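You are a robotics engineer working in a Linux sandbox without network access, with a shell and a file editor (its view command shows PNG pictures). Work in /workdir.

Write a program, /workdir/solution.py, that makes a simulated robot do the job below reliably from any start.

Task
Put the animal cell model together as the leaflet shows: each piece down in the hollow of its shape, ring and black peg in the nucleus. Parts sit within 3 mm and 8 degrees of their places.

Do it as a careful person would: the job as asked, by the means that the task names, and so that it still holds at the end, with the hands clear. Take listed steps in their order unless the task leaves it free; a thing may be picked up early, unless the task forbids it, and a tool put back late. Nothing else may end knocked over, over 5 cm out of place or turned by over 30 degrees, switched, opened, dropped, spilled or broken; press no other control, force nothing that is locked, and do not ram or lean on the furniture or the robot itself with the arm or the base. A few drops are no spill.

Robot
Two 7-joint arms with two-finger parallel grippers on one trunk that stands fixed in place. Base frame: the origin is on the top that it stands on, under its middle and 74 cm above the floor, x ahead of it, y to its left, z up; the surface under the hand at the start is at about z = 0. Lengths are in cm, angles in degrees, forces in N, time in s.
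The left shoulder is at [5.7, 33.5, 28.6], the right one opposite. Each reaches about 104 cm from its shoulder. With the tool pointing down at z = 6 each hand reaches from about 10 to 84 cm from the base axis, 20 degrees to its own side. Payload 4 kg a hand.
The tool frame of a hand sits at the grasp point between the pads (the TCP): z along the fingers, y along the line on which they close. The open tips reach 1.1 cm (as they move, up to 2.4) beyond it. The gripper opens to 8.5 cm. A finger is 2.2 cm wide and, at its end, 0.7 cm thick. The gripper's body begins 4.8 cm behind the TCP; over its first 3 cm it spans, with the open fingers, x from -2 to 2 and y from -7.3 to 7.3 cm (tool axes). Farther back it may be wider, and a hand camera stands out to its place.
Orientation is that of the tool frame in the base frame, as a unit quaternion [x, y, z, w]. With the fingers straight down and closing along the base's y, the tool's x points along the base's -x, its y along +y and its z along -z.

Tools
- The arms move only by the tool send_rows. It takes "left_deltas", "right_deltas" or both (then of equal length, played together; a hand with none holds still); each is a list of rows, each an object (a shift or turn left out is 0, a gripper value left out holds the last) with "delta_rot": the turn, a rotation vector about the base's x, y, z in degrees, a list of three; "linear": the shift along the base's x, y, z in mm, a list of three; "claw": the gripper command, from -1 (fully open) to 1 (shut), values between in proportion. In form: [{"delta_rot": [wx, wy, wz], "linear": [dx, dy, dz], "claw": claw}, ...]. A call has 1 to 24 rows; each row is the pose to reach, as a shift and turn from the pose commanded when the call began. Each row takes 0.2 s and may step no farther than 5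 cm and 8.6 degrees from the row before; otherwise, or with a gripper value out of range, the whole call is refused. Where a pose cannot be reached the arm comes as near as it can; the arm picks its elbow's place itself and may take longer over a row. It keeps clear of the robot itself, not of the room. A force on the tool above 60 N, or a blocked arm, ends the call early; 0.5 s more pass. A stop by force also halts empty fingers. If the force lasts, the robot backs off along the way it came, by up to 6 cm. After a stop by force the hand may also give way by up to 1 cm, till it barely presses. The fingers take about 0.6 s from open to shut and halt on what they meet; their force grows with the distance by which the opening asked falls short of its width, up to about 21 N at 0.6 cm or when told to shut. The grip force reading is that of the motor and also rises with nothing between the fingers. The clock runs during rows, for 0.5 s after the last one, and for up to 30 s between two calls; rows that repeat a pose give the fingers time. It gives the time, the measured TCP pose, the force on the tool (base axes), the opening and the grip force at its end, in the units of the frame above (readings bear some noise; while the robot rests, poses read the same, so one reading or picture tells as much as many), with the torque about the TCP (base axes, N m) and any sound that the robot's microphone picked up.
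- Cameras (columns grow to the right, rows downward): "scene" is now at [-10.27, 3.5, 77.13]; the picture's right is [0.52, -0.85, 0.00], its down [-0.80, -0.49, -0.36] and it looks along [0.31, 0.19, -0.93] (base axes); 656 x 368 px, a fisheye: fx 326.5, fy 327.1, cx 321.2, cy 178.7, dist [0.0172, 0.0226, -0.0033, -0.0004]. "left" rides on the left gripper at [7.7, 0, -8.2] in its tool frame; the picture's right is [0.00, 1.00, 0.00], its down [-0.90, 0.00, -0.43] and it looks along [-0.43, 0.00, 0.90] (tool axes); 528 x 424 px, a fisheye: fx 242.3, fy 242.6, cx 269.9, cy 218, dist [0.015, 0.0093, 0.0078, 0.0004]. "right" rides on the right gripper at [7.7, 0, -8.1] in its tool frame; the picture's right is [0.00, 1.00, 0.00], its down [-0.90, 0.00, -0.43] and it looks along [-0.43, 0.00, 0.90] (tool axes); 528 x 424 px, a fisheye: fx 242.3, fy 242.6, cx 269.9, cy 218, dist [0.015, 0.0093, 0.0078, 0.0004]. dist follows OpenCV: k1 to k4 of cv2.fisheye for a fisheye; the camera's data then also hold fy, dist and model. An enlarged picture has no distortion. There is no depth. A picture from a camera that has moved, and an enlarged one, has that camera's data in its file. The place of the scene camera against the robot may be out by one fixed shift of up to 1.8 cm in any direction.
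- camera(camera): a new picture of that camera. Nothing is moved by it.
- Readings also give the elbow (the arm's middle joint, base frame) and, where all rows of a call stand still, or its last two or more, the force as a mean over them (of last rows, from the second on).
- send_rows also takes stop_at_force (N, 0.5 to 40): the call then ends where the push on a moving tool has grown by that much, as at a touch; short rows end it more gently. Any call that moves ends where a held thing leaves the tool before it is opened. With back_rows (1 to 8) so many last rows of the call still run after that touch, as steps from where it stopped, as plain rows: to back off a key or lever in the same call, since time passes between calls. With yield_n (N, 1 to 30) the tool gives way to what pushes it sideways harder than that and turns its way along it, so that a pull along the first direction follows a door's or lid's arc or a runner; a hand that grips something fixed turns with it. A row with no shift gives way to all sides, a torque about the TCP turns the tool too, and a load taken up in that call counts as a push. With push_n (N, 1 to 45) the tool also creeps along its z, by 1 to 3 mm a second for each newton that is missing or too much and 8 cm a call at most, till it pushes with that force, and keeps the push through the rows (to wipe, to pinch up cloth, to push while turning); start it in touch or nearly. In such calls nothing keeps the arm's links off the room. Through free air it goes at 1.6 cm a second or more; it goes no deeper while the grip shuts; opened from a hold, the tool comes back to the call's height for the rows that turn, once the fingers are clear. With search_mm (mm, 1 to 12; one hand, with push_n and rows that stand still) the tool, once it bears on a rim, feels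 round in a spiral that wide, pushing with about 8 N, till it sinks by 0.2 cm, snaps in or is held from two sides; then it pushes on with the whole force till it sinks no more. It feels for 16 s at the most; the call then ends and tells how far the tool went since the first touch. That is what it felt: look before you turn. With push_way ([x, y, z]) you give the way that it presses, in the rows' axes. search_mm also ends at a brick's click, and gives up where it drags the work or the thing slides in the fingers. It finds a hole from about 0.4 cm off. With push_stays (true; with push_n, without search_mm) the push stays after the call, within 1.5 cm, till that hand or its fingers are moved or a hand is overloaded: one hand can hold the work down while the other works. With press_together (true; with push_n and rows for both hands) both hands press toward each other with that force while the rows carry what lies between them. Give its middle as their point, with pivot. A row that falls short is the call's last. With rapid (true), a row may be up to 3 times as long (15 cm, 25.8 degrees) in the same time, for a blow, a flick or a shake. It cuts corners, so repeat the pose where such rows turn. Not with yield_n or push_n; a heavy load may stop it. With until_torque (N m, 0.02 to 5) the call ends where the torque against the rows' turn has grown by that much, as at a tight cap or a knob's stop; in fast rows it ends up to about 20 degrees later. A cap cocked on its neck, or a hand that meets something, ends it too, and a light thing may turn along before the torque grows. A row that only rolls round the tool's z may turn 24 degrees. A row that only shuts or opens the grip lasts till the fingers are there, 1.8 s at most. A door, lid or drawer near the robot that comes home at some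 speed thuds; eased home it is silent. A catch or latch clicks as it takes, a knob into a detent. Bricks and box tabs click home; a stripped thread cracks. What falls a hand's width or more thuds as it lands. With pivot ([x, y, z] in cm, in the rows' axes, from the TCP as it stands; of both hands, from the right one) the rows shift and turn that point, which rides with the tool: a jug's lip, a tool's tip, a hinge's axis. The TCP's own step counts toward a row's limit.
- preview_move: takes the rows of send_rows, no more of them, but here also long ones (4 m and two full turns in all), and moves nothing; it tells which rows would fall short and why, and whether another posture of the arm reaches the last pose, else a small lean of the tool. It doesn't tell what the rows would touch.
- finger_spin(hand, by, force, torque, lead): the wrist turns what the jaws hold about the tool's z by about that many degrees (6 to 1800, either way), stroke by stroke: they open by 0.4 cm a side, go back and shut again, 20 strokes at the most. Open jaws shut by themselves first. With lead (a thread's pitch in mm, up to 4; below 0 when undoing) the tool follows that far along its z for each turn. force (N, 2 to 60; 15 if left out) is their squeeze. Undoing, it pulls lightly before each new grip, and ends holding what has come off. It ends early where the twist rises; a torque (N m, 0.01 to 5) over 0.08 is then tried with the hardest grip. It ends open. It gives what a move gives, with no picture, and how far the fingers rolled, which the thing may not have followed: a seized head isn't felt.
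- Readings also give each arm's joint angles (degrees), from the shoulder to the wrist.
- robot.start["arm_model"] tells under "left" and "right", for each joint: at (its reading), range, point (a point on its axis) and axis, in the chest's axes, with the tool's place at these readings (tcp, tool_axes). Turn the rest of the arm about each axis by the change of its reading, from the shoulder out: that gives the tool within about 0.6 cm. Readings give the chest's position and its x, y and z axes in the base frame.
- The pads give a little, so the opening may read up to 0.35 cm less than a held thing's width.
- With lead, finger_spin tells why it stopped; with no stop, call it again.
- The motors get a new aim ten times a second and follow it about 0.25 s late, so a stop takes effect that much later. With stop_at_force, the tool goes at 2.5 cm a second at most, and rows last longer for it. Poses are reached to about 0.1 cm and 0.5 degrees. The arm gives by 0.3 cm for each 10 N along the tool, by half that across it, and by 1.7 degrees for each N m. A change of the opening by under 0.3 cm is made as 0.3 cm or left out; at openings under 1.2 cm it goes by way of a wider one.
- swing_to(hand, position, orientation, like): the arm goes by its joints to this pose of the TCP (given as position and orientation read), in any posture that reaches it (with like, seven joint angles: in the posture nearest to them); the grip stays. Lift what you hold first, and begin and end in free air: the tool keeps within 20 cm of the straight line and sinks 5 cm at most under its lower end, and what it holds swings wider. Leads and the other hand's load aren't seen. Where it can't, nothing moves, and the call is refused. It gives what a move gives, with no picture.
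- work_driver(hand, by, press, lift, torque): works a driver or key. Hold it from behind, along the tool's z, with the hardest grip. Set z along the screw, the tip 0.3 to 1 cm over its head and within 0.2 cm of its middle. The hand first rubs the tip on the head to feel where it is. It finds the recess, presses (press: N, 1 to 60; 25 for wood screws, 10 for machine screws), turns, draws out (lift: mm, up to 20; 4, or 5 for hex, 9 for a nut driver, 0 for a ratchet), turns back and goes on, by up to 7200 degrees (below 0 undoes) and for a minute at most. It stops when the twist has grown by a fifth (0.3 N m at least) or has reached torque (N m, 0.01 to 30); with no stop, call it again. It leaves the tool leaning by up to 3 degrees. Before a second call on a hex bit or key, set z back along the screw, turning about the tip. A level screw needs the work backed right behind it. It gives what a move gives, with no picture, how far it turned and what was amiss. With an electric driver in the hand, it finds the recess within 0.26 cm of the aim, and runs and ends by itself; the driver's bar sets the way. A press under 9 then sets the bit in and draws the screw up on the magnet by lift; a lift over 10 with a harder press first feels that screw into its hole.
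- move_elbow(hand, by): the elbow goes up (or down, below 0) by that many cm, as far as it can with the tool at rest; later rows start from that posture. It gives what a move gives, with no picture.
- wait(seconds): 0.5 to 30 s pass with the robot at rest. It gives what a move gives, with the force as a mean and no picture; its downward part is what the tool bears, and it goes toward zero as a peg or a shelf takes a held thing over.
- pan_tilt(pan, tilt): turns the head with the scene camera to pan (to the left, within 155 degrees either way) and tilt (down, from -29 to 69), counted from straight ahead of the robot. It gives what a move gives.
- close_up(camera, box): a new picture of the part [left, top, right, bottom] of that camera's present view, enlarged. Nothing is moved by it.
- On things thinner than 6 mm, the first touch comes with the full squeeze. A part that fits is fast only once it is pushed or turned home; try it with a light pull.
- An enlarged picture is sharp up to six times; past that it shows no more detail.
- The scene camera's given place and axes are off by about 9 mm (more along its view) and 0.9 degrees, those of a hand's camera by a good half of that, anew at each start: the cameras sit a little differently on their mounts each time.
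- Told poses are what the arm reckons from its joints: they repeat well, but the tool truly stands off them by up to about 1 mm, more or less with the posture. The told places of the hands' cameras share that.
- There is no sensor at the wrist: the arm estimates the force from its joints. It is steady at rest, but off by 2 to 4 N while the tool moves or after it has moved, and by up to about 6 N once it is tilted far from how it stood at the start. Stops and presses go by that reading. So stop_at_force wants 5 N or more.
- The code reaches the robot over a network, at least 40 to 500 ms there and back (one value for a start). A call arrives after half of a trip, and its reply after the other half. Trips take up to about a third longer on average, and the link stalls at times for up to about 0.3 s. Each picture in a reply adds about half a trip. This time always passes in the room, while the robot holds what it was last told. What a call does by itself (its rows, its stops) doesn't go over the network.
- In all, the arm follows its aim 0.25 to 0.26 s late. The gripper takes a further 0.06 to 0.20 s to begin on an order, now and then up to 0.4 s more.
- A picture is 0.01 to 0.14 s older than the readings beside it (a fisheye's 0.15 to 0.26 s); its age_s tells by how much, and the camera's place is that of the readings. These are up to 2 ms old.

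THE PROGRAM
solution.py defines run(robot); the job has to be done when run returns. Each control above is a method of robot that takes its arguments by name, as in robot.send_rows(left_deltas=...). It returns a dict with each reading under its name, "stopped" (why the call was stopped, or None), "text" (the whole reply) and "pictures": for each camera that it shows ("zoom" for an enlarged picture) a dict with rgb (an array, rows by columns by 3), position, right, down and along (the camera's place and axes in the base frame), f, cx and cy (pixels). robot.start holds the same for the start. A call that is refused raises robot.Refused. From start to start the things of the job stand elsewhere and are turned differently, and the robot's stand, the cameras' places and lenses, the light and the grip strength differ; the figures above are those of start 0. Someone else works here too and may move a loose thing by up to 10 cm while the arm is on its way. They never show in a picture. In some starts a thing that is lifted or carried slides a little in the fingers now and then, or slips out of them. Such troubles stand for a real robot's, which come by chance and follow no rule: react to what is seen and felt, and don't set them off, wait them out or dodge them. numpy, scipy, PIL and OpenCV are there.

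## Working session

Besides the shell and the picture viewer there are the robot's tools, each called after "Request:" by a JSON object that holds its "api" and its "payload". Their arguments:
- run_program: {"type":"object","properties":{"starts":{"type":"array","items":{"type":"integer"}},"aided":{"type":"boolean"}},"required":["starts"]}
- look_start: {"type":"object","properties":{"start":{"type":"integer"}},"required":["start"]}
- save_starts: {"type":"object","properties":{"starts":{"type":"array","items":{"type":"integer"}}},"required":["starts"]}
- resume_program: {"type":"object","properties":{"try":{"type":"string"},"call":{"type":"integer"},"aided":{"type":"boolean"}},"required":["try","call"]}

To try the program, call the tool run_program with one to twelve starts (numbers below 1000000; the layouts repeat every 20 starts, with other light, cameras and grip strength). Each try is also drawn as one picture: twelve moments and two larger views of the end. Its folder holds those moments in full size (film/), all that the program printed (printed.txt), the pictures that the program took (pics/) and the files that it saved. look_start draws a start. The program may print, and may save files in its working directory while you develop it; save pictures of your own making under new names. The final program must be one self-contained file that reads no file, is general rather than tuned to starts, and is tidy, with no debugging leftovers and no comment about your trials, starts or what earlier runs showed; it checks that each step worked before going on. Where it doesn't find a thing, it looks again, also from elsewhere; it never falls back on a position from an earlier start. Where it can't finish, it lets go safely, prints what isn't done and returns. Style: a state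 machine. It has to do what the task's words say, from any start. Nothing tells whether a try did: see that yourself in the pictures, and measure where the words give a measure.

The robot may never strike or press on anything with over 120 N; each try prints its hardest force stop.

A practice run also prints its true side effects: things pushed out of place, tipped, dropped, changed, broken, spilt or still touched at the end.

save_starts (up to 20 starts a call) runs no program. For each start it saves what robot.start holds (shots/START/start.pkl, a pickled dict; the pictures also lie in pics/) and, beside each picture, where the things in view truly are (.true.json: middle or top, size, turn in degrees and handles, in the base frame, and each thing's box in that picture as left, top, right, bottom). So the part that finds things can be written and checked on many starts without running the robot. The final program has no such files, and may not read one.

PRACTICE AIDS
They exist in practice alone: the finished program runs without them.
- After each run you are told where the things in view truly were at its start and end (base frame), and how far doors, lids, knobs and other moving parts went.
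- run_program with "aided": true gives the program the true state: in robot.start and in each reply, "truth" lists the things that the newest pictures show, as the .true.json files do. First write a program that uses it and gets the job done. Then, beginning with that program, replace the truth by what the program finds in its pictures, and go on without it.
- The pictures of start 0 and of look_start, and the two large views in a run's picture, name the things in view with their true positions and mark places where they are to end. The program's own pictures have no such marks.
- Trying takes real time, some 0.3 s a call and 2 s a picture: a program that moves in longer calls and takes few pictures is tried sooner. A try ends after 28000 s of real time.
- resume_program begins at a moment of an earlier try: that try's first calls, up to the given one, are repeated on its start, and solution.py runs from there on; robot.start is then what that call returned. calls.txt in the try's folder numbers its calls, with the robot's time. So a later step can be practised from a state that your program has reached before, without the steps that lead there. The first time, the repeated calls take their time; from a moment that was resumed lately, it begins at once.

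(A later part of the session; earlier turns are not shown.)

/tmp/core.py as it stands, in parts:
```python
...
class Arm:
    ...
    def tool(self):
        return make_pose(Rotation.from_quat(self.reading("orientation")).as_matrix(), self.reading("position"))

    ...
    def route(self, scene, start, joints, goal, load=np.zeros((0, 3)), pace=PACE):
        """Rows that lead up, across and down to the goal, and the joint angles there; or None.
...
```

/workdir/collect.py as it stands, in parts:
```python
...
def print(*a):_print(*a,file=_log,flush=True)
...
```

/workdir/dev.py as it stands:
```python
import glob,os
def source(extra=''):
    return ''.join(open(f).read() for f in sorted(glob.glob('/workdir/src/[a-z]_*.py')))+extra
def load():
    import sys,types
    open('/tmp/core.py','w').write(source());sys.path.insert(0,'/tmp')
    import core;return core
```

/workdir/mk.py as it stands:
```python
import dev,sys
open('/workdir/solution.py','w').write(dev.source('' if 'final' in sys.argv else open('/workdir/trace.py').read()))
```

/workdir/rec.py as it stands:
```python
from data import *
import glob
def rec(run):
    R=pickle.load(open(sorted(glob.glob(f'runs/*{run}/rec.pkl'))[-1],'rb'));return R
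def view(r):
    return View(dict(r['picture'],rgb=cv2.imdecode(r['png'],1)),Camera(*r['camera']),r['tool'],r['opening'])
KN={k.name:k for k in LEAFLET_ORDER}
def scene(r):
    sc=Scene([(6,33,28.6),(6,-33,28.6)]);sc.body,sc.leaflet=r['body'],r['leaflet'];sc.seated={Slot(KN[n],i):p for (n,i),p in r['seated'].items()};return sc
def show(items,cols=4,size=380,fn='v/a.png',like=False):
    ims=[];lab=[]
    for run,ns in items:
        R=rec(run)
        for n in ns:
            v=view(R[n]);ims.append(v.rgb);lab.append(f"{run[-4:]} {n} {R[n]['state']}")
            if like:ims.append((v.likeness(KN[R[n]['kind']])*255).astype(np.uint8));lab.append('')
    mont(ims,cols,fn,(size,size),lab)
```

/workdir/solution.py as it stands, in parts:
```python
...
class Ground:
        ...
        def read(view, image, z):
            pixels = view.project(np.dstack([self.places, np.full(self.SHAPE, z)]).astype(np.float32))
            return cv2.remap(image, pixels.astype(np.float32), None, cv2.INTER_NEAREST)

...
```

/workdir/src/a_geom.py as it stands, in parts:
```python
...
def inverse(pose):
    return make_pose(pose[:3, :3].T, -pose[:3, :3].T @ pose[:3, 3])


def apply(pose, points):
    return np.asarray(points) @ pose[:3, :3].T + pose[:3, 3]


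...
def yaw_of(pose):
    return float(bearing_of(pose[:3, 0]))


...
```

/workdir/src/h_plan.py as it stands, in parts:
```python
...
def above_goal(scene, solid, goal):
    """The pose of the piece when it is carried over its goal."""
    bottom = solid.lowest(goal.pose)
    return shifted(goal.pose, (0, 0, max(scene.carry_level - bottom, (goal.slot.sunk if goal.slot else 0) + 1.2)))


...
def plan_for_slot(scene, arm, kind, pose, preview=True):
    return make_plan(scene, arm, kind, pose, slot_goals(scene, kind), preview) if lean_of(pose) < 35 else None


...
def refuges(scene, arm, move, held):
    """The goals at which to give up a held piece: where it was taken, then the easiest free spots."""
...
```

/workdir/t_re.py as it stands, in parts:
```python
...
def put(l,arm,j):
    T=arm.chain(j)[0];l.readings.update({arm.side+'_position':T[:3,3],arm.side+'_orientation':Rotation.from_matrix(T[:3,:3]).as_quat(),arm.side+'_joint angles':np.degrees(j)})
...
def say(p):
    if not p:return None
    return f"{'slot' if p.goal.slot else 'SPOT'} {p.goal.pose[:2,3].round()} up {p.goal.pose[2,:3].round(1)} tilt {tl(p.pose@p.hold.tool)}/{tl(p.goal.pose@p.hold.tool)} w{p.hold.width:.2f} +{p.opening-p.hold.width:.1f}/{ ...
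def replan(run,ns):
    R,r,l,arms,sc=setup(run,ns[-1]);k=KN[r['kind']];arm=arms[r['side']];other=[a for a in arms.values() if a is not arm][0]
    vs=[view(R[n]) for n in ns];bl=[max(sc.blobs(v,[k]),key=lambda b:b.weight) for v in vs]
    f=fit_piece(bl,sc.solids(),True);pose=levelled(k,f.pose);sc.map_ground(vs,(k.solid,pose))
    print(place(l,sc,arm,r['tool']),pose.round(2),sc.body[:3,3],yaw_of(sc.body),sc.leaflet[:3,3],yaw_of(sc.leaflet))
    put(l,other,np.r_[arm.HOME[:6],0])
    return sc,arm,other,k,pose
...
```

```bash
cd /workdir && cat > t24.py <<'E'
from t_re import *
import time
run='014_start234';R=rec(run)
ns=[i for i,r in enumerate(R) if r['kind'] and r['kind'].startswith('black') and r['clock']<192]
print([(i,R[i]['state'],round(R[i]['clock'])) for i in ns])
ins=[i for i in ns if R[i]['state']=='inspect'][-2:]
sc,arm,other,k,pose=replan(run,ins)
p=plan_for_slot(sc,arm,k,pose);print(say(p))
r=R[ns[-1]];l=arm.link;put(l,arm,r['joints']);held=arm.tool@r['in_hand']
t=time.time()
for g in refuges(sc,arm,p,held):
    load=apply(r['in_hand'],k.solid.surface[::3])
    w=arm.route(sc,arm.tool,arm.joints,above_goal(sc,k.solid,g)@inverse(r['in_hand']),load,3)
    print(g.pose[:3,3].round(1),round(yaw_of(g.pose)),round(g.cost,1),bool(w),round(time.time()-t,1))
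E
python3 t24.py
```

```text
[(33, 'inspect', 167), (34, 'inspect', 170), (35, 'grasp', 175), (36, 'align', 188), (37, 'align', 191), (38, 'set_down', 191)]
True [[ 1.   -0.   -0.   27.71]
 [-0.    1.   -0.   47.51]
 [ 0.    0.    1.    2.24]
 [ 0.    0.    0.    1.  ]] [34.8922589   6.96872795  0.06912599] -90.47956107345786 [51.8 13.4  0. ] 0.0
slot [35.  9.] up [-0.  0.  1.] tilt 0/0 w1.60 +1.7/1.2 c1.9 at [-0.   0.   2.9]
[27.7 47.5  2.2] 0 0.0 False 0.0
[23.  -8.5  1.6] -135 2.2 True 0.1
[23.  -8.5  1.6] -120 2.3 True 0.1
[23.  -8.5  1.6] -150 2.4 True 0.1
[23.  -8.5  1.6] -105 2.4 True 0.1
[23.  -8.5  1.6] -165 2.4 True 0.1
[23.  -8.5  1.6] 180 2.3 True 0.1
[23.  -8.5  1.6] 165 2.3 True 0.2
[23.  -8.5  1.6] 150 2.4 True 0.2
[23.  -8.5  1.6] 135 2.3 True 0.2
[42.5 26.   1.6] -45 2.8 True 0.2
[42.5 26.   1.6] -90 2.8 True 0.2
[23.  -8.5  1.6] -90 2.2 True 0.2
[42.5 26.   1.6] -105 2.8 True 0.2
[42.5 26.   1.6] -60 2.9 True 0.2
[42.5 26.   1.6] -75 2.9 True 0.2
[42.5 26.   1.6] -120 2.8 True 0.2
[23.  -8.5  1.6] 120 2.3 True 0.2
[42.5 26.   1.6] -135 2.8 True 0.2
[23.  -8.5  1.6] 105 2.4 True 0.2
[23.  -8.5  1.6] 90 2.3 True 0.2
```

```bash
cd /workdir && cp -r src src_015 && python3 mk.py && python3 -c "import ast;ast.parse(open('solution.py').read())" && ls && ls -d runs/* 2>/dev/null | tail -3
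```

```text
ba.py
cal0.pkl
cal0.py
collect.py
data.py
dev.py
e1.py
e10.py
e11.py
e12.py
e2.py
e3.py
e4.py
e5.py
e6.py
e7.py
e8.py
e9.py
ed.py
fit0.py
geo1.py
geo2.py
geo3.py
kin0.py
lg.py
log.txt
m.py
mk.py
mont.py
pics
rec.py
runs
shots
solution.py
src
src_010
src_011
src_014
src_015
start0
t1.py
t10.py
t11.py
t12.py
t13.py
t14.py
t15.py
t16.py
t17.py
t18.py
t19.py
t2.py
t20.py
t21.py
t22.py
t23.py
t24.py
t3.py
t4.py
t5.py
t6.py
t7.py
t8.py
t9.py
t_body.py
t_cal.py
t_col.py
t_col2.py
t_dbg.py
t_fit.py
t_g.py
t_grip.py
t_leaf.py
t_ov.py
t_plan.py
t_re.py
t_res.py
t_slots.py
t_sv.py
tab.py
tab.txt
trace.py
v
xlib.py
runs/014_start234
runs/014_start235
runs/014_start239
```

Request:
{"api": "run_program", "payload": {"starts": [300,303,305,308,313,314,316,317,318,319,324,326], "aided": false}}

```text
start 300: the program ran to its end; ended at 770 s after 521 calls; force stops 0; side effects: none; picture: runs/015_start300/film.png
truly, at the start (base frame, cm): model nucleus middle [29.7, 44.7, 1.8], turned 115.0 degrees; rough reticulum middle [41.4, 46.5, 1.9], turned -28.0 degrees; smooth reticulum middle [35.3, -27.6, 1.9], turned 87.0 degrees; golgi body middle [43.9, -29.4, 1.9], turned -120.0 degrees; model mitochondrion middle [26.1, 31.3, 1.9], turned -89.0 degrees; model mitochondrion middle [46.2, -15.6, 1.9], turned -78.0 degrees; model mitochondrion middle [22.2, -21.4, 1.9], turned -16.0 degrees; model lysosome middle [41.6, 38.6, 1.9], turned 100.0 degrees; model lysosome middle [30.5, -23.5, 1.9], turned -90.0 degrees; model peroxisome middle [50.8, -30.5, 1.3], turned 9.0 degrees; model vacuole middle [20.2, 49.7, 1.6], turned 118.0 degrees; model centrosome middle [41.7, -38.5, 1.3], turned 41.0 degrees; chromatin ring middle [19.7, 27.1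, 1.4], turned 145.0 degrees; model nucleolus middle [48.3, 31.9, 2.2], turned 0.0 degrees; cell model body middle [25.6, 6.4, 1.7], turned -168.0 degrees; leaflet middle [61.8, 8.8, 13.3], turned -90.0 degrees
truly, at the end (base frame, cm): model nucleus middle [27.3, 6.1, 3.6], turned -23.0 degrees; rough reticulum middle [30.3, 2.8, 3.7], turned -138.0 degrees; smooth reticulum middle [21.3, -0.4, 3.7], turned 172.0 degrees; golgi body middle [20.0, 6.1, 3.7], turned 92.0 degrees; model mitochondrion middle [36.8, 10.1, 3.7], turned -68.0 degrees; model mitochondrion middle [22.6, 13.5, 3.7], turned 18.0 degrees; model mitochondrion middle [15.5, 2.7, 3.7], turned 127.0 degrees; model lysosome middle [14.4, 7.6, 3.7], turned -77.0 degrees; model lysosome middle [36.3, 3.3, 3.7], turned -63.0 degrees; model peroxisome middle [17.5, 11.1, 3.7], turned 142.0 degrees; model vacuole middle [32.9, 13.7, 3.7], turned -23.0 degrees; model centrosome middle [28.2, 12.9, 3.7], turned -153.0 degrees; chromatin ring middle [27.4, 6.1, 5.0], turned 144.0 degrees; model nucleolus middle [27.4, 6.1, 5.6], turned -108.0 degrees; cell model body middle [25.6, 6.4, 1.7], turned -168.0 degrees; parts board middle [35.2, 36.9, 0.3], turned -93.0 degrees
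14 seated; clock 770 real 836 cent:carry>SET_D cent:set_d>INSPE lyso:grasp>INSPE lyso:inspe>CHOOS

start 303: the program ran to its end; ended at 732 s after 457 calls; force stops 0; side effects: none; picture: runs/015_start303/film.png
truly, at the start (base frame, cm): model nucleus middle [31.0, 30.0, 1.8], turned -104.0 degrees; rough reticulum middle [46.0, 34.1, 1.9], turned -156.0 degrees; smooth reticulum middle [51.4, -21.5, 1.5], turned -156.0 degrees; golgi body middle [44.7, -34.3, 1.9], turned 58.0 degrees; model mitochondrion middle [29.1, 50.6, 1.7], turned 98.0 degrees; model mitochondrion middle [42.3, -27.1, 1.9], turned 55.0 degrees; model mitochondrion middle [23.1, -26.9, 1.9], turned -151.0 degrees; model lysosome middle [22.2, 31.5, 1.9], turned -113.0 degrees; model lysosome middle [30.6, -20.6, 1.9], turned -96.0 degrees; model peroxisome middle [36.9, -33.5, 1.9], turned -100.0 degrees; model vacuole middle [26.2, 42.2, 1.9], turned -85.0 degrees; model centrosome middle [28.5, -13.1, 1.9], turned -150.0 degrees; chromatin ring middle [35.8, 43.0, 1.6], turned -106.0 degrees; model nucleolus middle [37.0, 50.8, 1.6], turned 2.0 degrees; cell model body middle [29.0, 8.4, 1.7], turned 21.0 degrees; leaflet middle [62.0, 4.9, 13.3], turned -91.0 degrees
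truly, at the end (base frame, cm): model nucleus middle [27.2, 8.4, 3.6], turned -175.0 degrees; rough reticulum middle [23.7, 11.2, 3.7], turned 51.0 degrees; smooth reticulum middle [32.3, 15.8, 3.7], turned 0.0 degrees; golgi body middle [34.5, 9.5, 3.7], turned -79.0 degrees; model mitochondrion middle [38.4, 13.7, 3.7], turned -44.0 degrees; model mitochondrion middle [18.5, 3.1, 3.7], turned 121.0 degrees; model mitochondrion middle [33.1, 1.9, 3.7], turned -155.0 degrees; model lysosome middle [18.0, 10.0, 3.7], turned -80.0 degrees; model lysosome middle [40.3, 8.9, 3.7], turned -74.0 degrees; model peroxisome middle [37.6, 5.0, 3.7], turned -30.0 degrees; model vacuole middle [22.9, 0.1, 3.7], turned 165.0 degrees; model centrosome middle [27.3, 1.7, 3.7], turned 36.0 degrees; chromatin ring middle [27.1, 8.4, 5.0], turned 124.0 degrees; model nucleolus middle [27.2, 8.5, 5.6], turned -158.0 degrees; cell model body middle [29.0, 8.4, 1.7], turned 21.0 degrees; parts board middle [35.0, 37.5, 0.3], turned -90.0 degrees
14 seated; clock 732 real 755

start 305: the program ran to its end; ended at 976 s after 656 calls; force stops 0; side effects: none; picture: runs/015_start305/film.png
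truly, at the start (base frame, cm): model nucleus middle [32.2, 30.4, 1.8], turned -90.0 degrees; rough reticulum middle [48.7, 33.8, 1.9], turned 72.0 degrees; smooth reticulum middle [48.1, -22.9, 1.9], turned 58.0 degrees; golgi body middle [46.2, -35.2, 1.9], turned -124.0 degrees; model mitochondrion middle [22.2, 35.2, 1.9], turned -94.0 degrees; model mitochondrion middle [39.1, -27.3, 1.9], turned -33.0 degrees; model mitochondrion middle [28.6, -38.2, 1.9], turned -145.0 degrees; model lysosome middle [38.2, 44.1, 1.9], turned -55.0 degrees; model lysosome middle [30.5, -28.5, 1.9], turned -89.0 degrees; model peroxisome middle [39.2, -38.9, 1.9], turned 37.0 degrees; model vacuole middle [44.0, 24.1, 1.9], turned 133.0 degrees; model centrosome middle [18.5, -30.9, 0.8], turned 99.0 degrees; chromatin ring middle [23.3, 27.0, 1.6], turned 123.0 degrees; model nucleolus middle [37.1, 20.0, 0.8], turned 179.0 degrees; cell model body middle [34.1, 0.9, 1.7], turned 92.0 degrees; leaflet middle [62.5, 3.5, 13.3], turned -90.0 degrees
truly, at the end (base frame, cm): model nucleus middle [33.4, -0.9, 3.6], turned -180.0 degrees; rough reticulum middle [29.6, -3.2, 3.7], turned 122.0 degrees; smooth reticulum middle [28.1, 6.2, 3.7], turned 72.0 degrees; golgi body middle [34.8, 6.5, 3.7], turned -8.0 degrees; model mitochondrion middle [41.5, 2.5, 3.7], turned -83.0 degrees; model mitochondrion middle [32.1, 11.4, 3.7], turned 27.0 degrees; model mitochondrion middle [35.7, -10.8, 3.7], turned -167.0 degrees; model lysosome middle [37.3, 11.7, 3.7], turned -100.0 degrees; model lysosome middle [29.2, -9.0, 3.7], turned -43.0 degrees; model peroxisome middle [40.1, 7.9, 3.7], turned 101.0 degrees; model vacuole middle [39.9, -7.7, 3.7], turned 57.0 degrees; model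 centrosome middle [39.9, -2.9, 3.7], turned 107.0 degrees; chromatin ring middle [33.4, -0.9, 5.0], turned 61.0 degrees; model nucleolus middle [33.4, -0.9, 5.6], turned -13.0 degrees; cell model body middle [34.1, 0.9, 1.7], turned 92.0 degrees; parts board middle [35.3, 34.5, 0.3], turned -90.0 degrees
14 seated; clock 976 real 954 chro:grasp>INSPE chro:inspe>CHOOS blac:carry>SET_D blac:set_d>INSPE cent:grasp>INSPE cent:grasp>INSPE cent:grasp>INSPE cent:carry>SET_D cent:set_d>INSPE cent:carry>SET_D cent:set_d>INSPE lyso:inser>ALIGN lyso:plan>INSPE

start 308: the program ran to its end; ended at 699 s after 480 calls; force stops 0; side effects: none; picture: runs/015_start308/film.png
truly, at the start (base frame, cm): model nucleus middle [23.1, 39.1, 1.8], turned 164.0 degrees; rough reticulum middle [44.1, 53.8, 1.8], turned 168.0 degrees; smooth reticulum middle [26.0, -5.1, 1.9], turned 49.0 degrees; golgi body middle [47.0, -17.4, 1.3], turned -107.0 degrees; model mitochondrion middle [39.5, 40.7, 1.9], turned 35.0 degrees; model mitochondrion middle [40.3, -17.9, 1.9], turned -124.0 degrees; model mitochondrion middle [17.6, -22.0, 1.9], turned 177.0 degrees; model lysosome middle [23.6, 53.7, 1.9], turned -120.0 degrees; model lysosome middle [25.5, -13.5, 1.9], turned -90.0 degrees; model peroxisome middle [34.3, -22.1, 1.9], turned -174.0 degrees; model vacuole middle [15.7, 61.1, 1.6], turned 18.0 degrees; model centrosome middle [19.8, -15.0, 1.9], turned 165.0 degrees; chromatin ring middle [30.3, 52.6, 1.6], turned 73.0 degrees; model nucleolus middle [17.2, 50.1, 2.2], turned -59.0 degrees; cell model body middle [26.1, 17.2, 1.7], turned -86.0 degrees; parts board middle [30.0, -13.5, 0.3], turned -90.0 degrees
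truly, at the end (base frame, cm): model nucleus middle [26.6, 19.0, 3.6], turned 145.0 degrees; rough reticulum middle [30.3, 21.5, 3.7], turned -57.0 degrees; smooth reticulum middle [32.3, 12.0, 3.7], turned -106.0 degrees; golgi body middle [25.4, 11.7, 3.7], turned 174.0 degrees; model mitochondrion middle [28.4, 6.7, 3.7], turned -151.0 degrees; model mitochondrion middle [24.1, 28.8, 3.7], turned 14.0 degrees; model mitochondrion middle [18.7, 15.3, 3.7], turned 99.0 degrees; model lysosome middle [30.7, 27.4, 3.7], turned 152.0 degrees; model lysosome middle [23.3, 6.3, 3.7], turned -87.0 degrees; model peroxisome middle [20.4, 10.0, 3.7], turned -137.0 degrees; model vacuole middle [19.9, 25.6, 3.7], turned -121.0 degrees; model centrosome middle [20.2, 20.8, 3.7], turned -71.0 degrees; chromatin ring middle [26.6, 19.0, 5.0], turned -13.0 degrees; model nucleolus middle [26.7, 19.0, 5.6], turned -100.0 degrees; cell model body middle [26.1, 17.2, 1.7], turned -86.0 degrees; parts board middle [29.3, 48.0, 0.3], turned -90.0 degrees
14 seated; clock 699 real 729 vacu:carry>SET_D vacu:set_d>INSPE

start 313: the program ran to its end; ended at 658 s after 507 calls; force stops 0; side effects: none; picture: runs/015_start313/film.png
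truly, at the start (base frame, cm): model nucleus middle [29.4, 17.8, 1.8], turned -163.0 degrees; rough reticulum middle [43.5, 30.5, 1.9], turned -34.0 degrees; smooth reticulum middle [41.6, -31.9, 1.9], turned -109.0 degrees; golgi body middle [44.6, -40.4, 1.8], turned 151.0 degrees; model mitochondrion middle [41.7, -22.6, 1.7], turned 150.0 degrees; model mitochondrion middle [23.8, -42.5, 1.9], turned 170.0 degrees; model lysosome middle [28.4, 27.4, 1.9], turned -4.0 degrees; model lysosome middle [25.6, -34.5, 1.9], turned -93.0 degrees; model peroxisome middle [34.5, -43.5, 1.9], turned -5.0 degrees; model vacuole middle [20.1, 23.5, 1.9], turned 126.0 degrees; model centrosome middle [17.3, -43.1, 1.9], turned -96.0 degrees; chromatin ring middle [27.4, 33.7, 1.6], turned 80.0 degrees; model nucleolus middle [20.8, 16.0, 2.2], turned -122.0 degrees; cell model body middle [30.6, -2.6, 1.7], turned -92.0 degrees; leaflet middle [57.5, -3.0, 13.3], turned -90.0 degrees; parts board middle [30.1, -34.7, 0.3], turned -93.0 degrees
truly, at the end (base frame, cm): model nucleus middle [31.3, -0.9, 3.6], turned 149.0 degrees; rough reticulum middle [35.1, 1.2, 3.7], turned -63.0 degrees; smooth reticulum middle [36.2, -8.4, 3.7], turned -111.0 degrees; golgi body middle [29.4, -8.1, 3.7], turned 168.0 degrees; model mitochondrion middle [23.0, -3.7, 3.7], turned 93.0 degrees; model mitochondrion middle [31.9, -13.3, 3.7], turned -157.0 degrees; model mitochondrion middle [29.6, 9.1, 3.7], turned 8.0 degrees; model lysosome middle [36.2, 7.0, 3.7], turned -67.0 degrees; model lysosome middle [26.7, -13.2, 3.7], turned -110.0 degrees; model peroxisome middle [24.0, -9.3, 3.7], turned 38.0 degrees; model vacuole middle [25.2, 6.4, 3.7], turned 53.0 degrees; model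 centrosome middle [25.1, 1.5, 3.7], turned -78.0 degrees; chromatin ring middle [31.3, -0.8, 5.0], turned 92.0 degrees; model nucleolus middle [31.3, -0.7, 5.6], turned -170.0 degrees; cell model body middle [30.6, -2.6, 1.7], turned -92.0 degrees; parts board middle [30.1, -34.7, 0.3], turned -93.0 degrees
14 seated; clock 658 real 706 mito:plan>INSPE mito:carry>SET_D mito:set_d>INSPE

start 314: the program ran to its end; ended at 634 s after 448 calls; force stops 0; side effects: none; picture: runs/015_start314/film.png
truly, at the start (base frame, cm): model nucleus middle [34.1, 35.2, 1.8], turned 83.0 degrees; rough reticulum middle [35.9, 47.6, 1.9], turned 106.0 degrees; smooth reticulum middle [50.8, -21.4, 1.6], turned -75.0 degrees; golgi body middle [48.7, -29.0, 1.9], turned -92.0 degrees; model mitochondrion middle [21.5, 42.9, 1.9], turned 121.0 degrees; model mitochondrion middle [47.2, -13.3, 1.9], turned -27.0 degrees; model mitochondrion middle [31.0, -36.2, 1.7], turned -125.0 degrees; model lysosome middle [40.6, 36.7, 1.9], turned 142.0 degrees; model lysosome middle [44.4, -33.3, 1.9], turned -157.0 degrees; model peroxisome middle [36.9, -28.7, 1.9], turned -5.0 degrees; model vacuole middle [19.3, 24.3, 1.3], turned -34.0 degrees; model centrosome middle [22.8, -17.1, 1.9], turned -65.0 degrees; chromatin ring middle [25.6, 35.6, 1.6], turned 37.0 degrees; model nucleolus middle [27.7, 47.6, 2.2], turned 16.0 degrees; cell model body middle [34.9, 7.0, 1.7], turned -90.0 degrees; leaflet middle [61.7, 13.4, 13.3], turned -90.0 degrees
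truly, at the end (base frame, cm): model nucleus middle [35.6, 8.7, 3.6], turned -8.0 degrees; rough reticulum middle [39.5, 10.9, 3.7], turned -60.0 degrees; smooth reticulum middle [40.8, 1.4, 3.7], turned -110.0 degrees; golgi body middle [34.1, 1.5, 3.7], turned 170.0 degrees; model mitochondrion middle [27.4, 5.5, 3.7], turned 98.0 degrees; model mitochondrion middle [33.5, 18.7, 3.7], turned 10.0 degrees; model mitochondrion middle [36.5, -3.6, 3.7], turned -155.0 degrees; model lysosome middle [40.2, 16.7, 3.7], turned 82.0 degrees; model lysosome middle [31.4, -3.6, 3.7], turned -158.0 degrees; model peroxisome middle [28.7, 0.2, 3.7], turned 40.0 degrees; model vacuole middle [29.3, 15.8, 3.7], turned 55.0 degrees; model centrosome middle [29.3, 10.9, 3.7], turned -75.0 degrees; chromatin ring middle [35.6, 8.6, 5.0], turned 37.0 degrees; model nucleolus middle [35.6, 8.7, 5.6], turned -74.0 degrees; cell model body middle [34.9, 7.0, 1.7], turned -90.0 degrees; parts board middle [33.5, 39.5, 0.3], turned -84.0 degrees
14 seated; clock 634 real 666

start 316: the program ran to its end; ended at 822 s after 600 calls; force stops 0; side effects: none; picture: runs/015_start316/film.png
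truly, at the start (base frame, cm): model nucleus middle [38.7, 31.9, 1.8], turned 97.0 degrees; rough reticulum middle [50.4, 40.0, 1.8], turned 107.0 degrees; smooth reticulum middle [40.3, -24.2, 1.9], turned 64.0 degrees; golgi body middle [50.0, -34.4, 1.8], turned -5.0 degrees; model mitochondrion middle [40.4, 39.6, 1.9], turned 107.0 degrees; model mitochondrion middle [33.3, -10.2, 1.1], turned -180.0 degrees; model mitochondrion middle [28.9, -29.5, 1.9], turned -104.0 degrees; model lysosome middle [40.4, 48.7, 1.9], turned -63.0 degrees; model lysosome middle [30.9, -21.0, 1.9], turned 77.0 degrees; model peroxisome middle [51.0, -28.6, 1.3], turned 12.0 degrees; model vacuole middle [34.6, 38.7, 1.9], turned 14.0 degrees; model centrosome middle [24.3, -37.3, 1.3], turned 32.0 degrees; chromatin ring middle [29.8, 28.3, 1.6], turned 104.0 degrees; model nucleolus middle [21.3, 45.8, 2.2], turned 82.0 degrees; cell model body middle [34.9, 7.0, 1.7], turned -90.0 degrees; parts board middle [35.0, -23.5, 0.3], turned -90.0 degrees
truly, at the end (base frame, cm): model nucleus middle [35.5, 8.7, 3.6], turned 23.0 degrees; rough reticulum middle [39.4, 11.0, 3.7], turned -60.0 degrees; smooth reticulum middle [40.8, 1.4, 3.7], turned -110.0 degrees; golgi body middle [34.1, 1.5, 3.7], turned 170.0 degrees; model mitochondrion middle [27.5, 5.4, 3.7], turned 95.0 degrees; model mitochondrion middle [36.5, -3.7, 3.7], turned -155.0 degrees; model mitochondrion middle [33.5, 18.7, 3.7], turned 12.0 degrees; model lysosome middle [40.2, 16.9, 3.7], turned -152.0 degrees; model lysosome middle [31.4, -3.8, 3.7], turned 61.0 degrees; model peroxisome middle [28.8, 0.1, 3.7], turned 40.0 degrees; model vacuole middle [29.3, 15.7, 3.7], turned 55.0 degrees; model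 centrosome middle [29.3, 10.9, 3.7], turned -74.0 degrees; chromatin ring middle [35.6, 8.7, 5.0], turned 103.0 degrees; model nucleolus middle [35.6, 8.7, 5.6], turned 83.0 degrees; cell model body middle [34.9, 7.0, 1.7], turned -90.0 degrees; parts board middle [35.0, 37.5, 0.3], turned -90.0 degrees
14 seated; clock 822 real 908 smoo:grasp>DROPP smoo:dropp>CHOOS smoo:carry>SET_D smoo:set_d>INSPE cent:carry>SET_D cent:set_d>INSPE cent:inser>ALIGN mito:carry>SET_D mito:set_d>INSPE mito:carry>SET_D mito:set_d>INSPE mito:inser>ALIGN vacu:inspe>CHOOS

start 317: the program ran to its end; ended at 804 s after 499 calls; force stops 0; side effects: none; picture: runs/015_start317/film.png
truly, at the start (base frame, cm): model nucleus middle [41.8, 35.1, 1.8], turned 87.0 degrees; rough reticulum middle [20.8, 34.5, 1.7], turned 103.0 degrees; smooth reticulum middle [47.8, -10.8, 1.9], turned 77.0 degrees; golgi body middle [49.7, -27.0, 1.9], turned -123.0 degrees; model mitochondrion middle [46.6, 44.5, 1.9], turned 43.0 degrees; model mitochondrion middle [35.3, -16.6, 1.9], turned -13.0 degrees; model mitochondrion middle [29.2, -10.0, 1.9], turned -64.0 degrees; model lysosome middle [27.8, 48.3, 1.9], turned -1.0 degrees; model lysosome middle [30.5, -18.5, 1.9], turned -90.0 degrees; model peroxisome middle [36.8, -26.4, 1.9], turned 80.0 degrees; model vacuole middle [21.6, 44.6, 1.9], turned -44.0 degrees; model centrosome middle [23.6, -12.7, 1.9], turned -75.0 degrees; chromatin ring middle [21.8, 53.4, 1.5], turned 77.0 degrees; model nucleolus middle [46.3, 50.6, 2.2], turned 146.0 degrees; cell model body middle [33.8, 11.2, 1.7], turned -89.0 degrees; parts board middle [35.0, -18.5, 0.3], turned -90.0 degrees
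truly, at the end (base frame, cm): model nucleus middle [34.3, 12.9, 3.6], turned 13.0 degrees; rough reticulum middle [38.2, 15.3, 3.7], turned -59.0 degrees; smooth reticulum middle [39.7, 5.8, 3.7], turned -109.0 degrees; golgi body middle [33.0, 5.7, 3.7], turned 171.0 degrees; model mitochondrion middle [35.7, 0.7, 3.7], turned -153.0 degrees; model mitochondrion middle [26.3, 9.6, 3.7], turned 96.0 degrees; model mitochondrion middle [32.1, 22.8, 3.7], turned 11.0 degrees; model lysosome middle [38.8, 21.1, 3.7], turned -76.0 degrees; model lysosome middle [30.5, 0.4, 3.7], turned -107.0 degrees; model peroxisome middle [27.6, 4.2, 3.7], turned 41.0 degrees; model vacuole middle [27.9, 19.8, 3.7], turned -123.0 degrees; model centrosome middle [27.9, 15.0, 3.7], turned -74.0 degrees; chromatin ring middle [34.4, 13.0, 5.0], turned -102.0 degrees; model nucleolus middle [34.4, 13.0, 5.6], turned 58.0 degrees; cell model body middle [33.8, 11.2, 1.7], turned -89.0 degrees; parts board middle [35.6, 42.0, 0.3], turned -87.0 degrees
14 seated; clock 804 real 817 roug:grasp>DROPP roug:dropp>CHOOS golg:carry>DROPP golg:dropp>CHOOS

start 318: the program ran to its end; ended at 769 s after 551 calls; force stops 0; side effects: none; picture: runs/015_start318/film.png
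truly, at the start (base frame, cm): model nucleus middle [33.4, 31.5, 1.8], turned 43.0 degrees; rough reticulum middle [41.0, 51.0, 1.9], turned -83.0 degrees; smooth reticulum middle [27.6, -11.0, 1.9], turned 162.0 degrees; golgi body middle [32.1, -25.6, 1.9], turned 0.0 degrees; model mitochondrion middle [30.5, 52.0, 1.9], turned -13.0 degrees; model mitochondrion middle [43.9, -1.8, 1.3], turned -88.0 degrees; model mitochondrion middle [19.5, -22.4, 1.9], turned -166.0 degrees; model lysosome middle [20.7, 40.3, 1.9], turned 54.0 degrees; model lysosome middle [25.5, -18.5, 1.9], turned -90.0 degrees; model peroxisome middle [46.4, -28.3, 1.3], turned 15.0 degrees; model vacuole middle [18.2, 51.7, 1.9], turned -106.0 degrees; model centrosome middle [16.7, -11.7, 1.9], turned -157.0 degrees; chromatin ring middle [24.2, 32.4, 1.6], turned 103.0 degrees; model nucleolus middle [46.5, 38.0, 0.8], turned -95.0 degrees; cell model body middle [22.4, 12.9, 1.7], turned 4.0 degrees; leaflet middle [56.8, 8.2, 13.3], turned -89.0 degrees
truly, at the end (base frame, cm): model nucleus middle [20.6, 13.4, 3.6], turned -43.0 degrees; rough reticulum middle [18.2, 17.1, 3.7], turned 34.0 degrees; smooth reticulum middle [27.4, 19.1, 3.7], turned -16.0 degrees; golgi body middle [27.9, 12.4, 3.7], turned -96.0 degrees; model mitochondrion middle [24.4, 5.6, 3.7], turned -171.0 degrees; model mitochondrion middle [32.9, 15.3, 3.7], turned -61.0 degrees; model mitochondrion middle [10.9, 10.8, 3.7], turned 104.0 degrees; model lysosome middle [33.3, 10.1, 3.7], turned 57.0 degrees; model lysosome middle [12.2, 17.5, 3.7], turned 18.0 degrees; model peroxisome middle [29.6, 7.1, 3.7], turned 13.0 degrees; model vacuole middle [14.0, 6.7, 3.7], turned 149.0 degrees; model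 centrosome middle [18.9, 7.0, 3.7], turned 18.0 degrees; chromatin ring middle [20.6, 13.5, 5.0], turned 124.0 degrees; model nucleolus middle [20.6, 13.5, 5.6], turned -27.0 degrees; cell model body middle [22.4, 12.9, 1.7], turned 4.0 degrees; parts board middle [30.1, 41.5, 0.3], turned -92.0 degrees
14 seated; clock 769 real 806 blac:carry>SET_D blac:set_d>INSPE cent:carry>DROPP cent:dropp>CHOOS mito:carry>DROPP mito:dropp>CHOOS mito:carry>PUT_B mito:put_b>SET_D mito:set_d>INSPE mito:inspe>INSPE

start 319: the program ran to its end; ended at 722 s after 521 calls; force stops 0; side effects: none; picture: runs/015_start319/film.png
truly, at the start (base frame, cm): model nucleus middle [16.9, 28.6, 1.8], turned 24.0 degrees; rough reticulum middle [43.4, 43.8, 1.8], turned -49.0 degrees; smooth reticulum middle [35.0, -13.9, 1.3], turned 95.0 degrees; golgi body middle [38.2, -39.1, 1.9], turned 56.0 degrees; model mitochondrion middle [14.7, 45.0, 1.3], turned -114.0 degrees; model mitochondrion middle [27.0, -20.6, 1.9], turned 154.0 degrees; model mitochondrion middle [16.6, -22.5, 1.9], turned -165.0 degrees; model lysosome middle [41.1, 28.3, 1.9], turned 13.0 degrees; model lysosome middle [47.3, -36.6, 1.3], turned -36.0 degrees; model peroxisome middle [27.0, -36.8, 1.9], turned -110.0 degrees; model vacuole middle [43.4, 21.7, 1.9], turned 172.0 degrees; model centrosome middle [14.2, -40.3, 1.6], turned 156.0 degrees; chromatin ring middle [23.4, 45.3, 1.4], turned 78.0 degrees; model nucleolus middle [33.1, 24.2, 2.2], turned 85.0 degrees; cell model body middle [23.0, 3.5, 1.7], turned 170.0 degrees; parts board middle [30.0, -28.5, 0.3], turned -90.0 degrees
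truly, at the end (base frame, cm): model nucleus middle [24.6, 2.6, 3.6], turned 58.0 degrees; rough reticulum middle [26.1, -1.6, 3.7], turned -160.0 degrees; smooth reticulum middle [16.5, -1.2, 3.7], turned 151.0 degrees; golgi body middle [17.8, 5.3, 3.7], turned 70.0 degrees; model mitochondrion middle [22.9, 11.1, 3.7], turned -5.0 degrees; model mitochondrion middle [12.2, 3.7, 3.7], turned 104.0 degrees; model mitochondrion middle [34.8, 2.8, 3.7], turned -90.0 degrees; model lysosome middle [31.8, -3.4, 3.7], turned -43.0 degrees; model lysosome middle [13.1, 8.9, 3.7], turned -16.0 degrees; model peroxisome middle [17.3, 10.8, 3.7], turned -60.0 degrees; model vacuole middle [32.5, 7.6, 3.7], turned 136.0 degrees; model centrosome middle [27.9, 8.4, 3.7], turned -175.0 degrees; chromatin ring middle [24.6, 2.5, 5.0], turned -21.0 degrees; model nucleolus middle [24.6, 2.5, 5.6], turned 30.0 degrees; cell model body middle [23.0, 3.5, 1.7], turned 170.0 degrees; parts board middle [30.0, 32.5, 0.3], turned -90.0 degrees
14 seated; clock 722 real 770 cent:carry>SET_D cent:set_d>INSPE mito:carry>SET_D mito:set_d>INSPE mito:inspe>INSPE

start 324: the program ran to its end; ended at 2002 s after 1161 calls; force stops 0; side effects: cell centro is still touched; picture: runs/015_start324/film.png
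truly, at the start (base frame, cm): model nucleus middle [23.6, 27.9, 1.8], turned -134.0 degrees; rough reticulum middle [46.9, 39.6, 1.9], turned -108.0 degrees; smooth reticulum middle [48.2, -31.6, 1.9], turned -113.0 degrees; golgi body middle [44.8, -39.5, 1.9], turned -54.0 degrees; model mitochondrion middle [40.2, 37.0, 1.9], turned 104.0 degrees; model mitochondrion middle [38.6, -32.6, 1.9], turned -92.0 degrees; model mitochondrion middle [41.1, -46.8, 1.5], turned 158.0 degrees; model lysosome middle [44.1, 30.4, 1.9], turned 103.0 degrees; model lysosome middle [30.8, -32.1, 1.9], turned -96.0 degrees; model peroxisome middle [38.4, -40.3, 1.9], turned -113.0 degrees; model vacuole middle [27.7, 19.8, 1.9], turned 55.0 degrees; model centrosome middle [23.7, -41.2, 1.9], turned 140.0 degrees; chromatin ring middle [20.8, 37.0, 1.4], turned -39.0 degrees; model nucleolus middle [44.1, 16.2, 2.2], turned -28.0 degrees; cell model body middle [27.5, -2.8, 1.7], turned 163.0 degrees; leaflet middle [62.5, -3.0, 13.3], turned -90.0 degrees
truly, at the end (base frame, cm): model nucleus middle [28.8, -3.9, 3.6], turned -106.0 degrees; rough reticulum middle [29.9, -8.2, 3.7], turned -167.0 degrees; smooth reticulum middle [48.2, -31.6, 1.9], turned -113.0 degrees; golgi body middle [45.1, -39.8, 1.9], turned -61.0 degrees; model mitochondrion middle [40.2, 37.0, 1.9], turned 104.0 degrees; model mitochondrion middle [38.6, -32.5, 1.9], turned -92.0 degrees; model mitochondrion middle [41.1, -46.7, 1.5], turned 158.0 degrees; model lysosome middle [44.1, 30.4, 1.9], turned 103.0 degrees; model lysosome middle [30.8, -32.1, 1.9], turned -96.0 degrees; model peroxisome middle [38.4, -40.3, 1.9], turned -113.0 degrees; model vacuole middle [27.7, 19.8, 1.9], turned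 55.0 degrees; model centrosome middle [32.9, 1.5, 5.0], turned 178.0 degrees; chromatin ring middle [20.8, 37.0, 1.4], turned -39.0 degrees; model nucleolus middle [44.1, 16.2, 2.2], turned -28.0 degrees; cell model body middle [27.5, -2.8, 1.7], turned 163.0 degrees; parts board middle [35.6, 28.2, 0.3], turned -93.0 degrees
Traceback (most recent call last):
  File "solution.py", line 2613, in run
    try:j.run()
        ~~~~~^^
  File "solution.py", line 2053, in run
    state = getattr(self, state.name.lower())()
  File "solution.py", line 2605, in g
    if j.arm.link.readings['clock']>LIMIT:raise KeyboardInterrupt
                                          ^^^^^^^^^^^^^^^^^^^^^^^
KeyboardInterrupt

2 seated; clock 2002 real 1965 nucl:inspe>CHOOS nucl:choos>SEEK nucl:seek>CHOOS nucl:choos>SEEK nucl:seek>CHOOS nucl:plan>INSPE chro:inspe>CHOOS chro:choos>SEEK chro:seek>CHOOS chro:choos>SEEK chro:seek>CHOOS chro:inspe>CHOOS chro:choos>SEEK chro:seek>CHOOS chro:inspe>CHOOS chro:choos>SEEK chro:seek>CHOOS chro:inspe>CHOOS chro:choos>SEEK chro:seek>CHOOS smoo:inspe>CHOOS smoo:inspe>CHOOS smoo:inspe>CHOOS smoo:choos>SEEK smoo:seek>CHOOS smoo:choos>SEEK smoo:seek>CHOOS smoo:inspe>CHOOS smoo:choos>SEEK smoo:seek>CHOOS smoo:inspe>

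start 326: the program ran to its end; ended at 905 s after 563 calls; force stops 0; side effects: none; picture: runs/015_start326/film.png
truly, at the start (base frame, cm): model nucleus middle [38.1, 27.2, 1.8], turned 100.0 degrees; rough reticulum middle [45.6, 43.3, 1.9], turned -109.0 degrees; smooth reticulum middle [31.6, -23.4, 1.9], turned 156.0 degrees; golgi body middle [51.6, -30.7, 1.6], turned -1.0 degrees; model mitochondrion middle [50.4, 32.4, 1.9], turned -48.0 degrees; model mitochondrion middle [50.9, -24.9, 1.6], turned 150.0 degrees; model mitochondrion middle [34.4, -36.5, 1.7], turned -71.0 degrees; model lysosome middle [37.8, 38.4, 1.9], turned -123.0 degrees; model lysosome middle [43.2, -32.6, 1.9], turned -46.0 degrees; model peroxisome middle [38.4, -28.6, 1.9], turned -28.0 degrees; model vacuole middle [25.9, 35.5, 1.9], turned -101.0 degrees; model centrosome middle [22.9, -29.7, 1.9], turned 55.0 degrees; chromatin ring middle [21.0, 44.3, 1.4], turned -118.0 degrees; model nucleolus middle [51.7, 23.4, 0.8], turned -168.0 degrees; cell model body middle [33.7, 6.2, 1.7], turned -89.0 degrees; parts board middle [35.0, -23.5, 0.3], turned -90.0 degrees
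truly, at the end (base frame, cm): model nucleus middle [34.4, 7.9, 3.6], turned 41.0 degrees; rough reticulum middle [38.1, 10.2, 3.7], turned -59.0 degrees; smooth reticulum middle [39.7, 0.7, 3.7], turned -109.0 degrees; golgi body middle [33.0, 0.7, 3.7], turned 171.0 degrees; model mitochondrion middle [35.5, -4.3, 3.7], turned -154.0 degrees; model mitochondrion middle [26.3, 4.6, 3.7], turned 96.0 degrees; model mitochondrion middle [32.1, 17.9, 3.7], turned 12.0 degrees; model lysosome middle [38.7, 16.2, 3.7], turned 162.0 degrees; model lysosome middle [30.4, -4.5, 3.7], turned -15.0 degrees; model peroxisome middle [27.5, -0.8, 3.7], turned -18.0 degrees; model vacuole middle [27.8, 14.8, 3.7], turned -124.0 degrees; model centrosome middle [28.0, 10.0, 3.7], turned -73.0 degrees; chromatin ring middle [34.4, 7.9, 5.0], turned 76.0 degrees; model nucleolus middle [34.4, 7.9, 5.6], turned -101.0 degrees; cell model body middle [33.7, 6.2, 1.7], turned -89.0 degrees; parts board middle [36.1, 37.4, 0.3], turned -91.0 degrees
14 seated; clock 904 real 917 blac:plan>INSPE blac:plan>CHOOS blac:plan>INSPE blac:plan>CHOOS blac:plan>INSPE blac:carry>SET_D blac:set_d>INSPE blac:carry>SET_D blac:set_d>INSPE
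```

```bash
cd /workdir && head -70 runs/015_start324/log.txt | cut -c1-170; cat rec.py
```

```text
11 r  start->FIND_BODY cpu0.0 
    body [0] [-0.02, -0.17, 0.0] 0.7 s0.10 n57
    body [0] [0.41, 0.8, 2.24] -0.2 s1.00 n556
    body [0] [0.03, -0.01, 0.0] 0.3 s0.10 n54
    leaflet [54.2, -2.2] 0.52
19 r  find_body->CALIBRATE cpu0.4 
    body [1] [-0.48, 0.95, 2.37] -0.4 s1.00 n558
    body [2] [0.92, 0.96, 2.13] -0.5 s0.97 n223
    body [3] [0.45, 0.89, 2.38] -0.5 s0.98 n287
    body [4] [-0.68, 1.16, 2.36] -0.5 s1.00 n435
    cal 4 [-0.04, -0.25, 2.47, 0.33, 0.37, -0.0] [27.38, -2.78, -0.01] 162.6 e0.012 [0.85, 1.0, 1.11]
    leaflet [53.0, -3.0] 0.14
37 r  calibrate->SURVEY cpu0.8 
57 l  survey->CALIBRATE cpu2.0 
    body [11] [0.13, -0.01, -0.12] -0.5 s1.00 n558
    body [12] [-0.07, 0.05, 0.01] -0.5 s0.96 n271
    body [13] [-0.11, 0.14, -0.07] -0.4 s0.97 n284
    body [14] [-0.17, -0.16, -0.05] -0.5 s0.97 n467
    cal 4 [-0.13, -0.31, -0.17, -0.31, 0.19, -0.4] [27.41, -2.89, -0.0] 162.6 e0.012 [1.02, 1.0, 0.95]
75 l  calibrate->SURVEY cpu0.6 
87 l  survey->CHOOSE cpu1.5 
97 r nucleu choose->INSPECT cpu0.0 [24.0, 28.0, 2.0]
106 r nucleu inspect->CHOOSE cpu0.3 
106 r nucleu choose->SEEK cpu0.0 
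117 r nucleu seek->CHOOSE cpu0.5 
117 r nucleu choose->SEEK cpu0.0 
176 r nucleu seek->CHOOSE cpu7.1 
176 r nucleu choose->INSPECT cpu0.0 [23.0, 28.0, 2.0]
    fit [49, 50] q0.77 [23.53, 27.99, 1.8] lean 0
188 r nucleu inspect->PLAN cpu1.2 
198 l nucleu plan->INSPECT cpu0.9 
    fit [51, 52] q0.80 [23.59, 27.94, 1.88] lean 0
211 l nucleu inspect->PLAN cpu0.9 
211 l nucleu plan->GRASP cpu0.0 slot [29.0, -4.0] tilt -20/-20 w5.60 +1.7/1.2 c7.1
    refit [53] nucleu q0.92 n144 [0.05, -0.03, 0.0] [0.0, 0.0, -0.0]
    feel True [-0.01, -0.03, -0.02] F [1.5, 0.9, -0.5] w 7.33
    grip 0 -> 5.6 32.3
227 l nucleu grasp->CARRY cpu0.1 
231 l nucleu carry->ALIGN cpu0.0 
    held 54 nucleu q0.88 n112 [0.02, 0.01, 0.08] [0.1, -0.3, -0.0]
    body [54] [0.01, 0.03, 0.03] 0.1 s0.82 n159
    feel True [-0.02, 0.0, -0.0] F [1.5, 1.1, 0.5] w 5.6
    held 55 nucleu q0.88 n112 [0.01, -0.0, -0.05] [-0.1, -0.1, 0.1]
    body [55] [0.01, 0.01, 0.04] -0.0 s0.88 n141
    feel True [0.05, -0.07, 0.06] F [1.7, 1.1, 0.8] w 5.6
237 l nucleu align->INSERT cpu0.2 
    feel True [-0.04, -0.01, 0.04] F [1.8, 1.9, 1.1] w 5.6
    grip 6.8 -> 6.8 0.1
243 l nucleu insert->CHECK cpu0.0 
    body [56] [0.0, -0.01, 0.0] -0.0 s0.98 n196
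    refit [56] nucleu q0.83 n103 [-0.07, 0.01, 0.0] [-0.0, 0.0, -0.0]
    refit [56] nucleu q0.83 n103 [-0.07, 0.01, 0.0] [-0.0, 0.0, -0.0]
243 l nucleu check->CHOOSE cpu0.1 
253 r chroma choose->INSPECT cpu0.0 [21.0, 37.0, 2.0]
265 r chroma inspect->CHOOSE cpu0.3 
265 r chroma choose->SEEK cpu0.0 
275 r chroma seek->CHOOSE cpu0.5 
275 r chroma choose->SEEK cpu0.0 
336 r chroma seek->CHOOSE cpu6.7 
336 r chroma choose->INSPECT cpu0.0 [21.0, 37.0, 2.0]
347 r chroma inspect->CHOOSE cpu0.3 
347 r chroma choose->SEEK cpu0.0 
420 r chroma seek->CHOOSE cpu6.7 
420 r chroma choose->INSPECT cpu0.0 [21.0, 37.0, 2.0]
434 r chroma inspect->CHOOSE cpu0.3 
434 r chroma choose->SEEK cpu0.0 
498 r chroma seek->CHOOSE cpu6.8 
498 r chroma choose->INSPECT cpu0.0 [21.0, 37.0, 2.0]
509 r chroma inspect->CHOOSE cpu0.3 
509 r chroma choose->SEEK cpu0.0 
from data import *
import glob
def rec(run):
    R=pickle.load(open(sorted(glob.glob(f'runs/*{run}/rec.pkl'))[-1],'rb'));return R
def view(r):
    return View(dict(r['picture'],rgb=cv2.imdecode(r['png'],1)),Camera(*r['camera']),r['tool'],r['opening'])
KN={k.name:k for k in LEAFLET_ORDER}
def scene(r):
    sc=Scene([(6,33,28.6),(6,-33,28.6)]);sc.body,sc.leaflet=r['body'],r['leaflet'];sc.seated={Slot(KN[n],i):p for (n,i),p in r['seated'].items()};return sc
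def show(items,cols=4,size=380,fn='v/a.png',like=False):
    ims=[];lab=[]
    for run,ns in items:
        R=rec(run)
        for n in ns:
            v=view(R[n]);ims.append(v.rgb);lab.append(f"{run[-4:]} {n} {R[n]['state']}")
            if like:ims.append((v.likeness(KN[R[n]['kind']])*255).astype(np.uint8));lab.append('')
    mont(ims,cols,fn,(size,size),lab)
```

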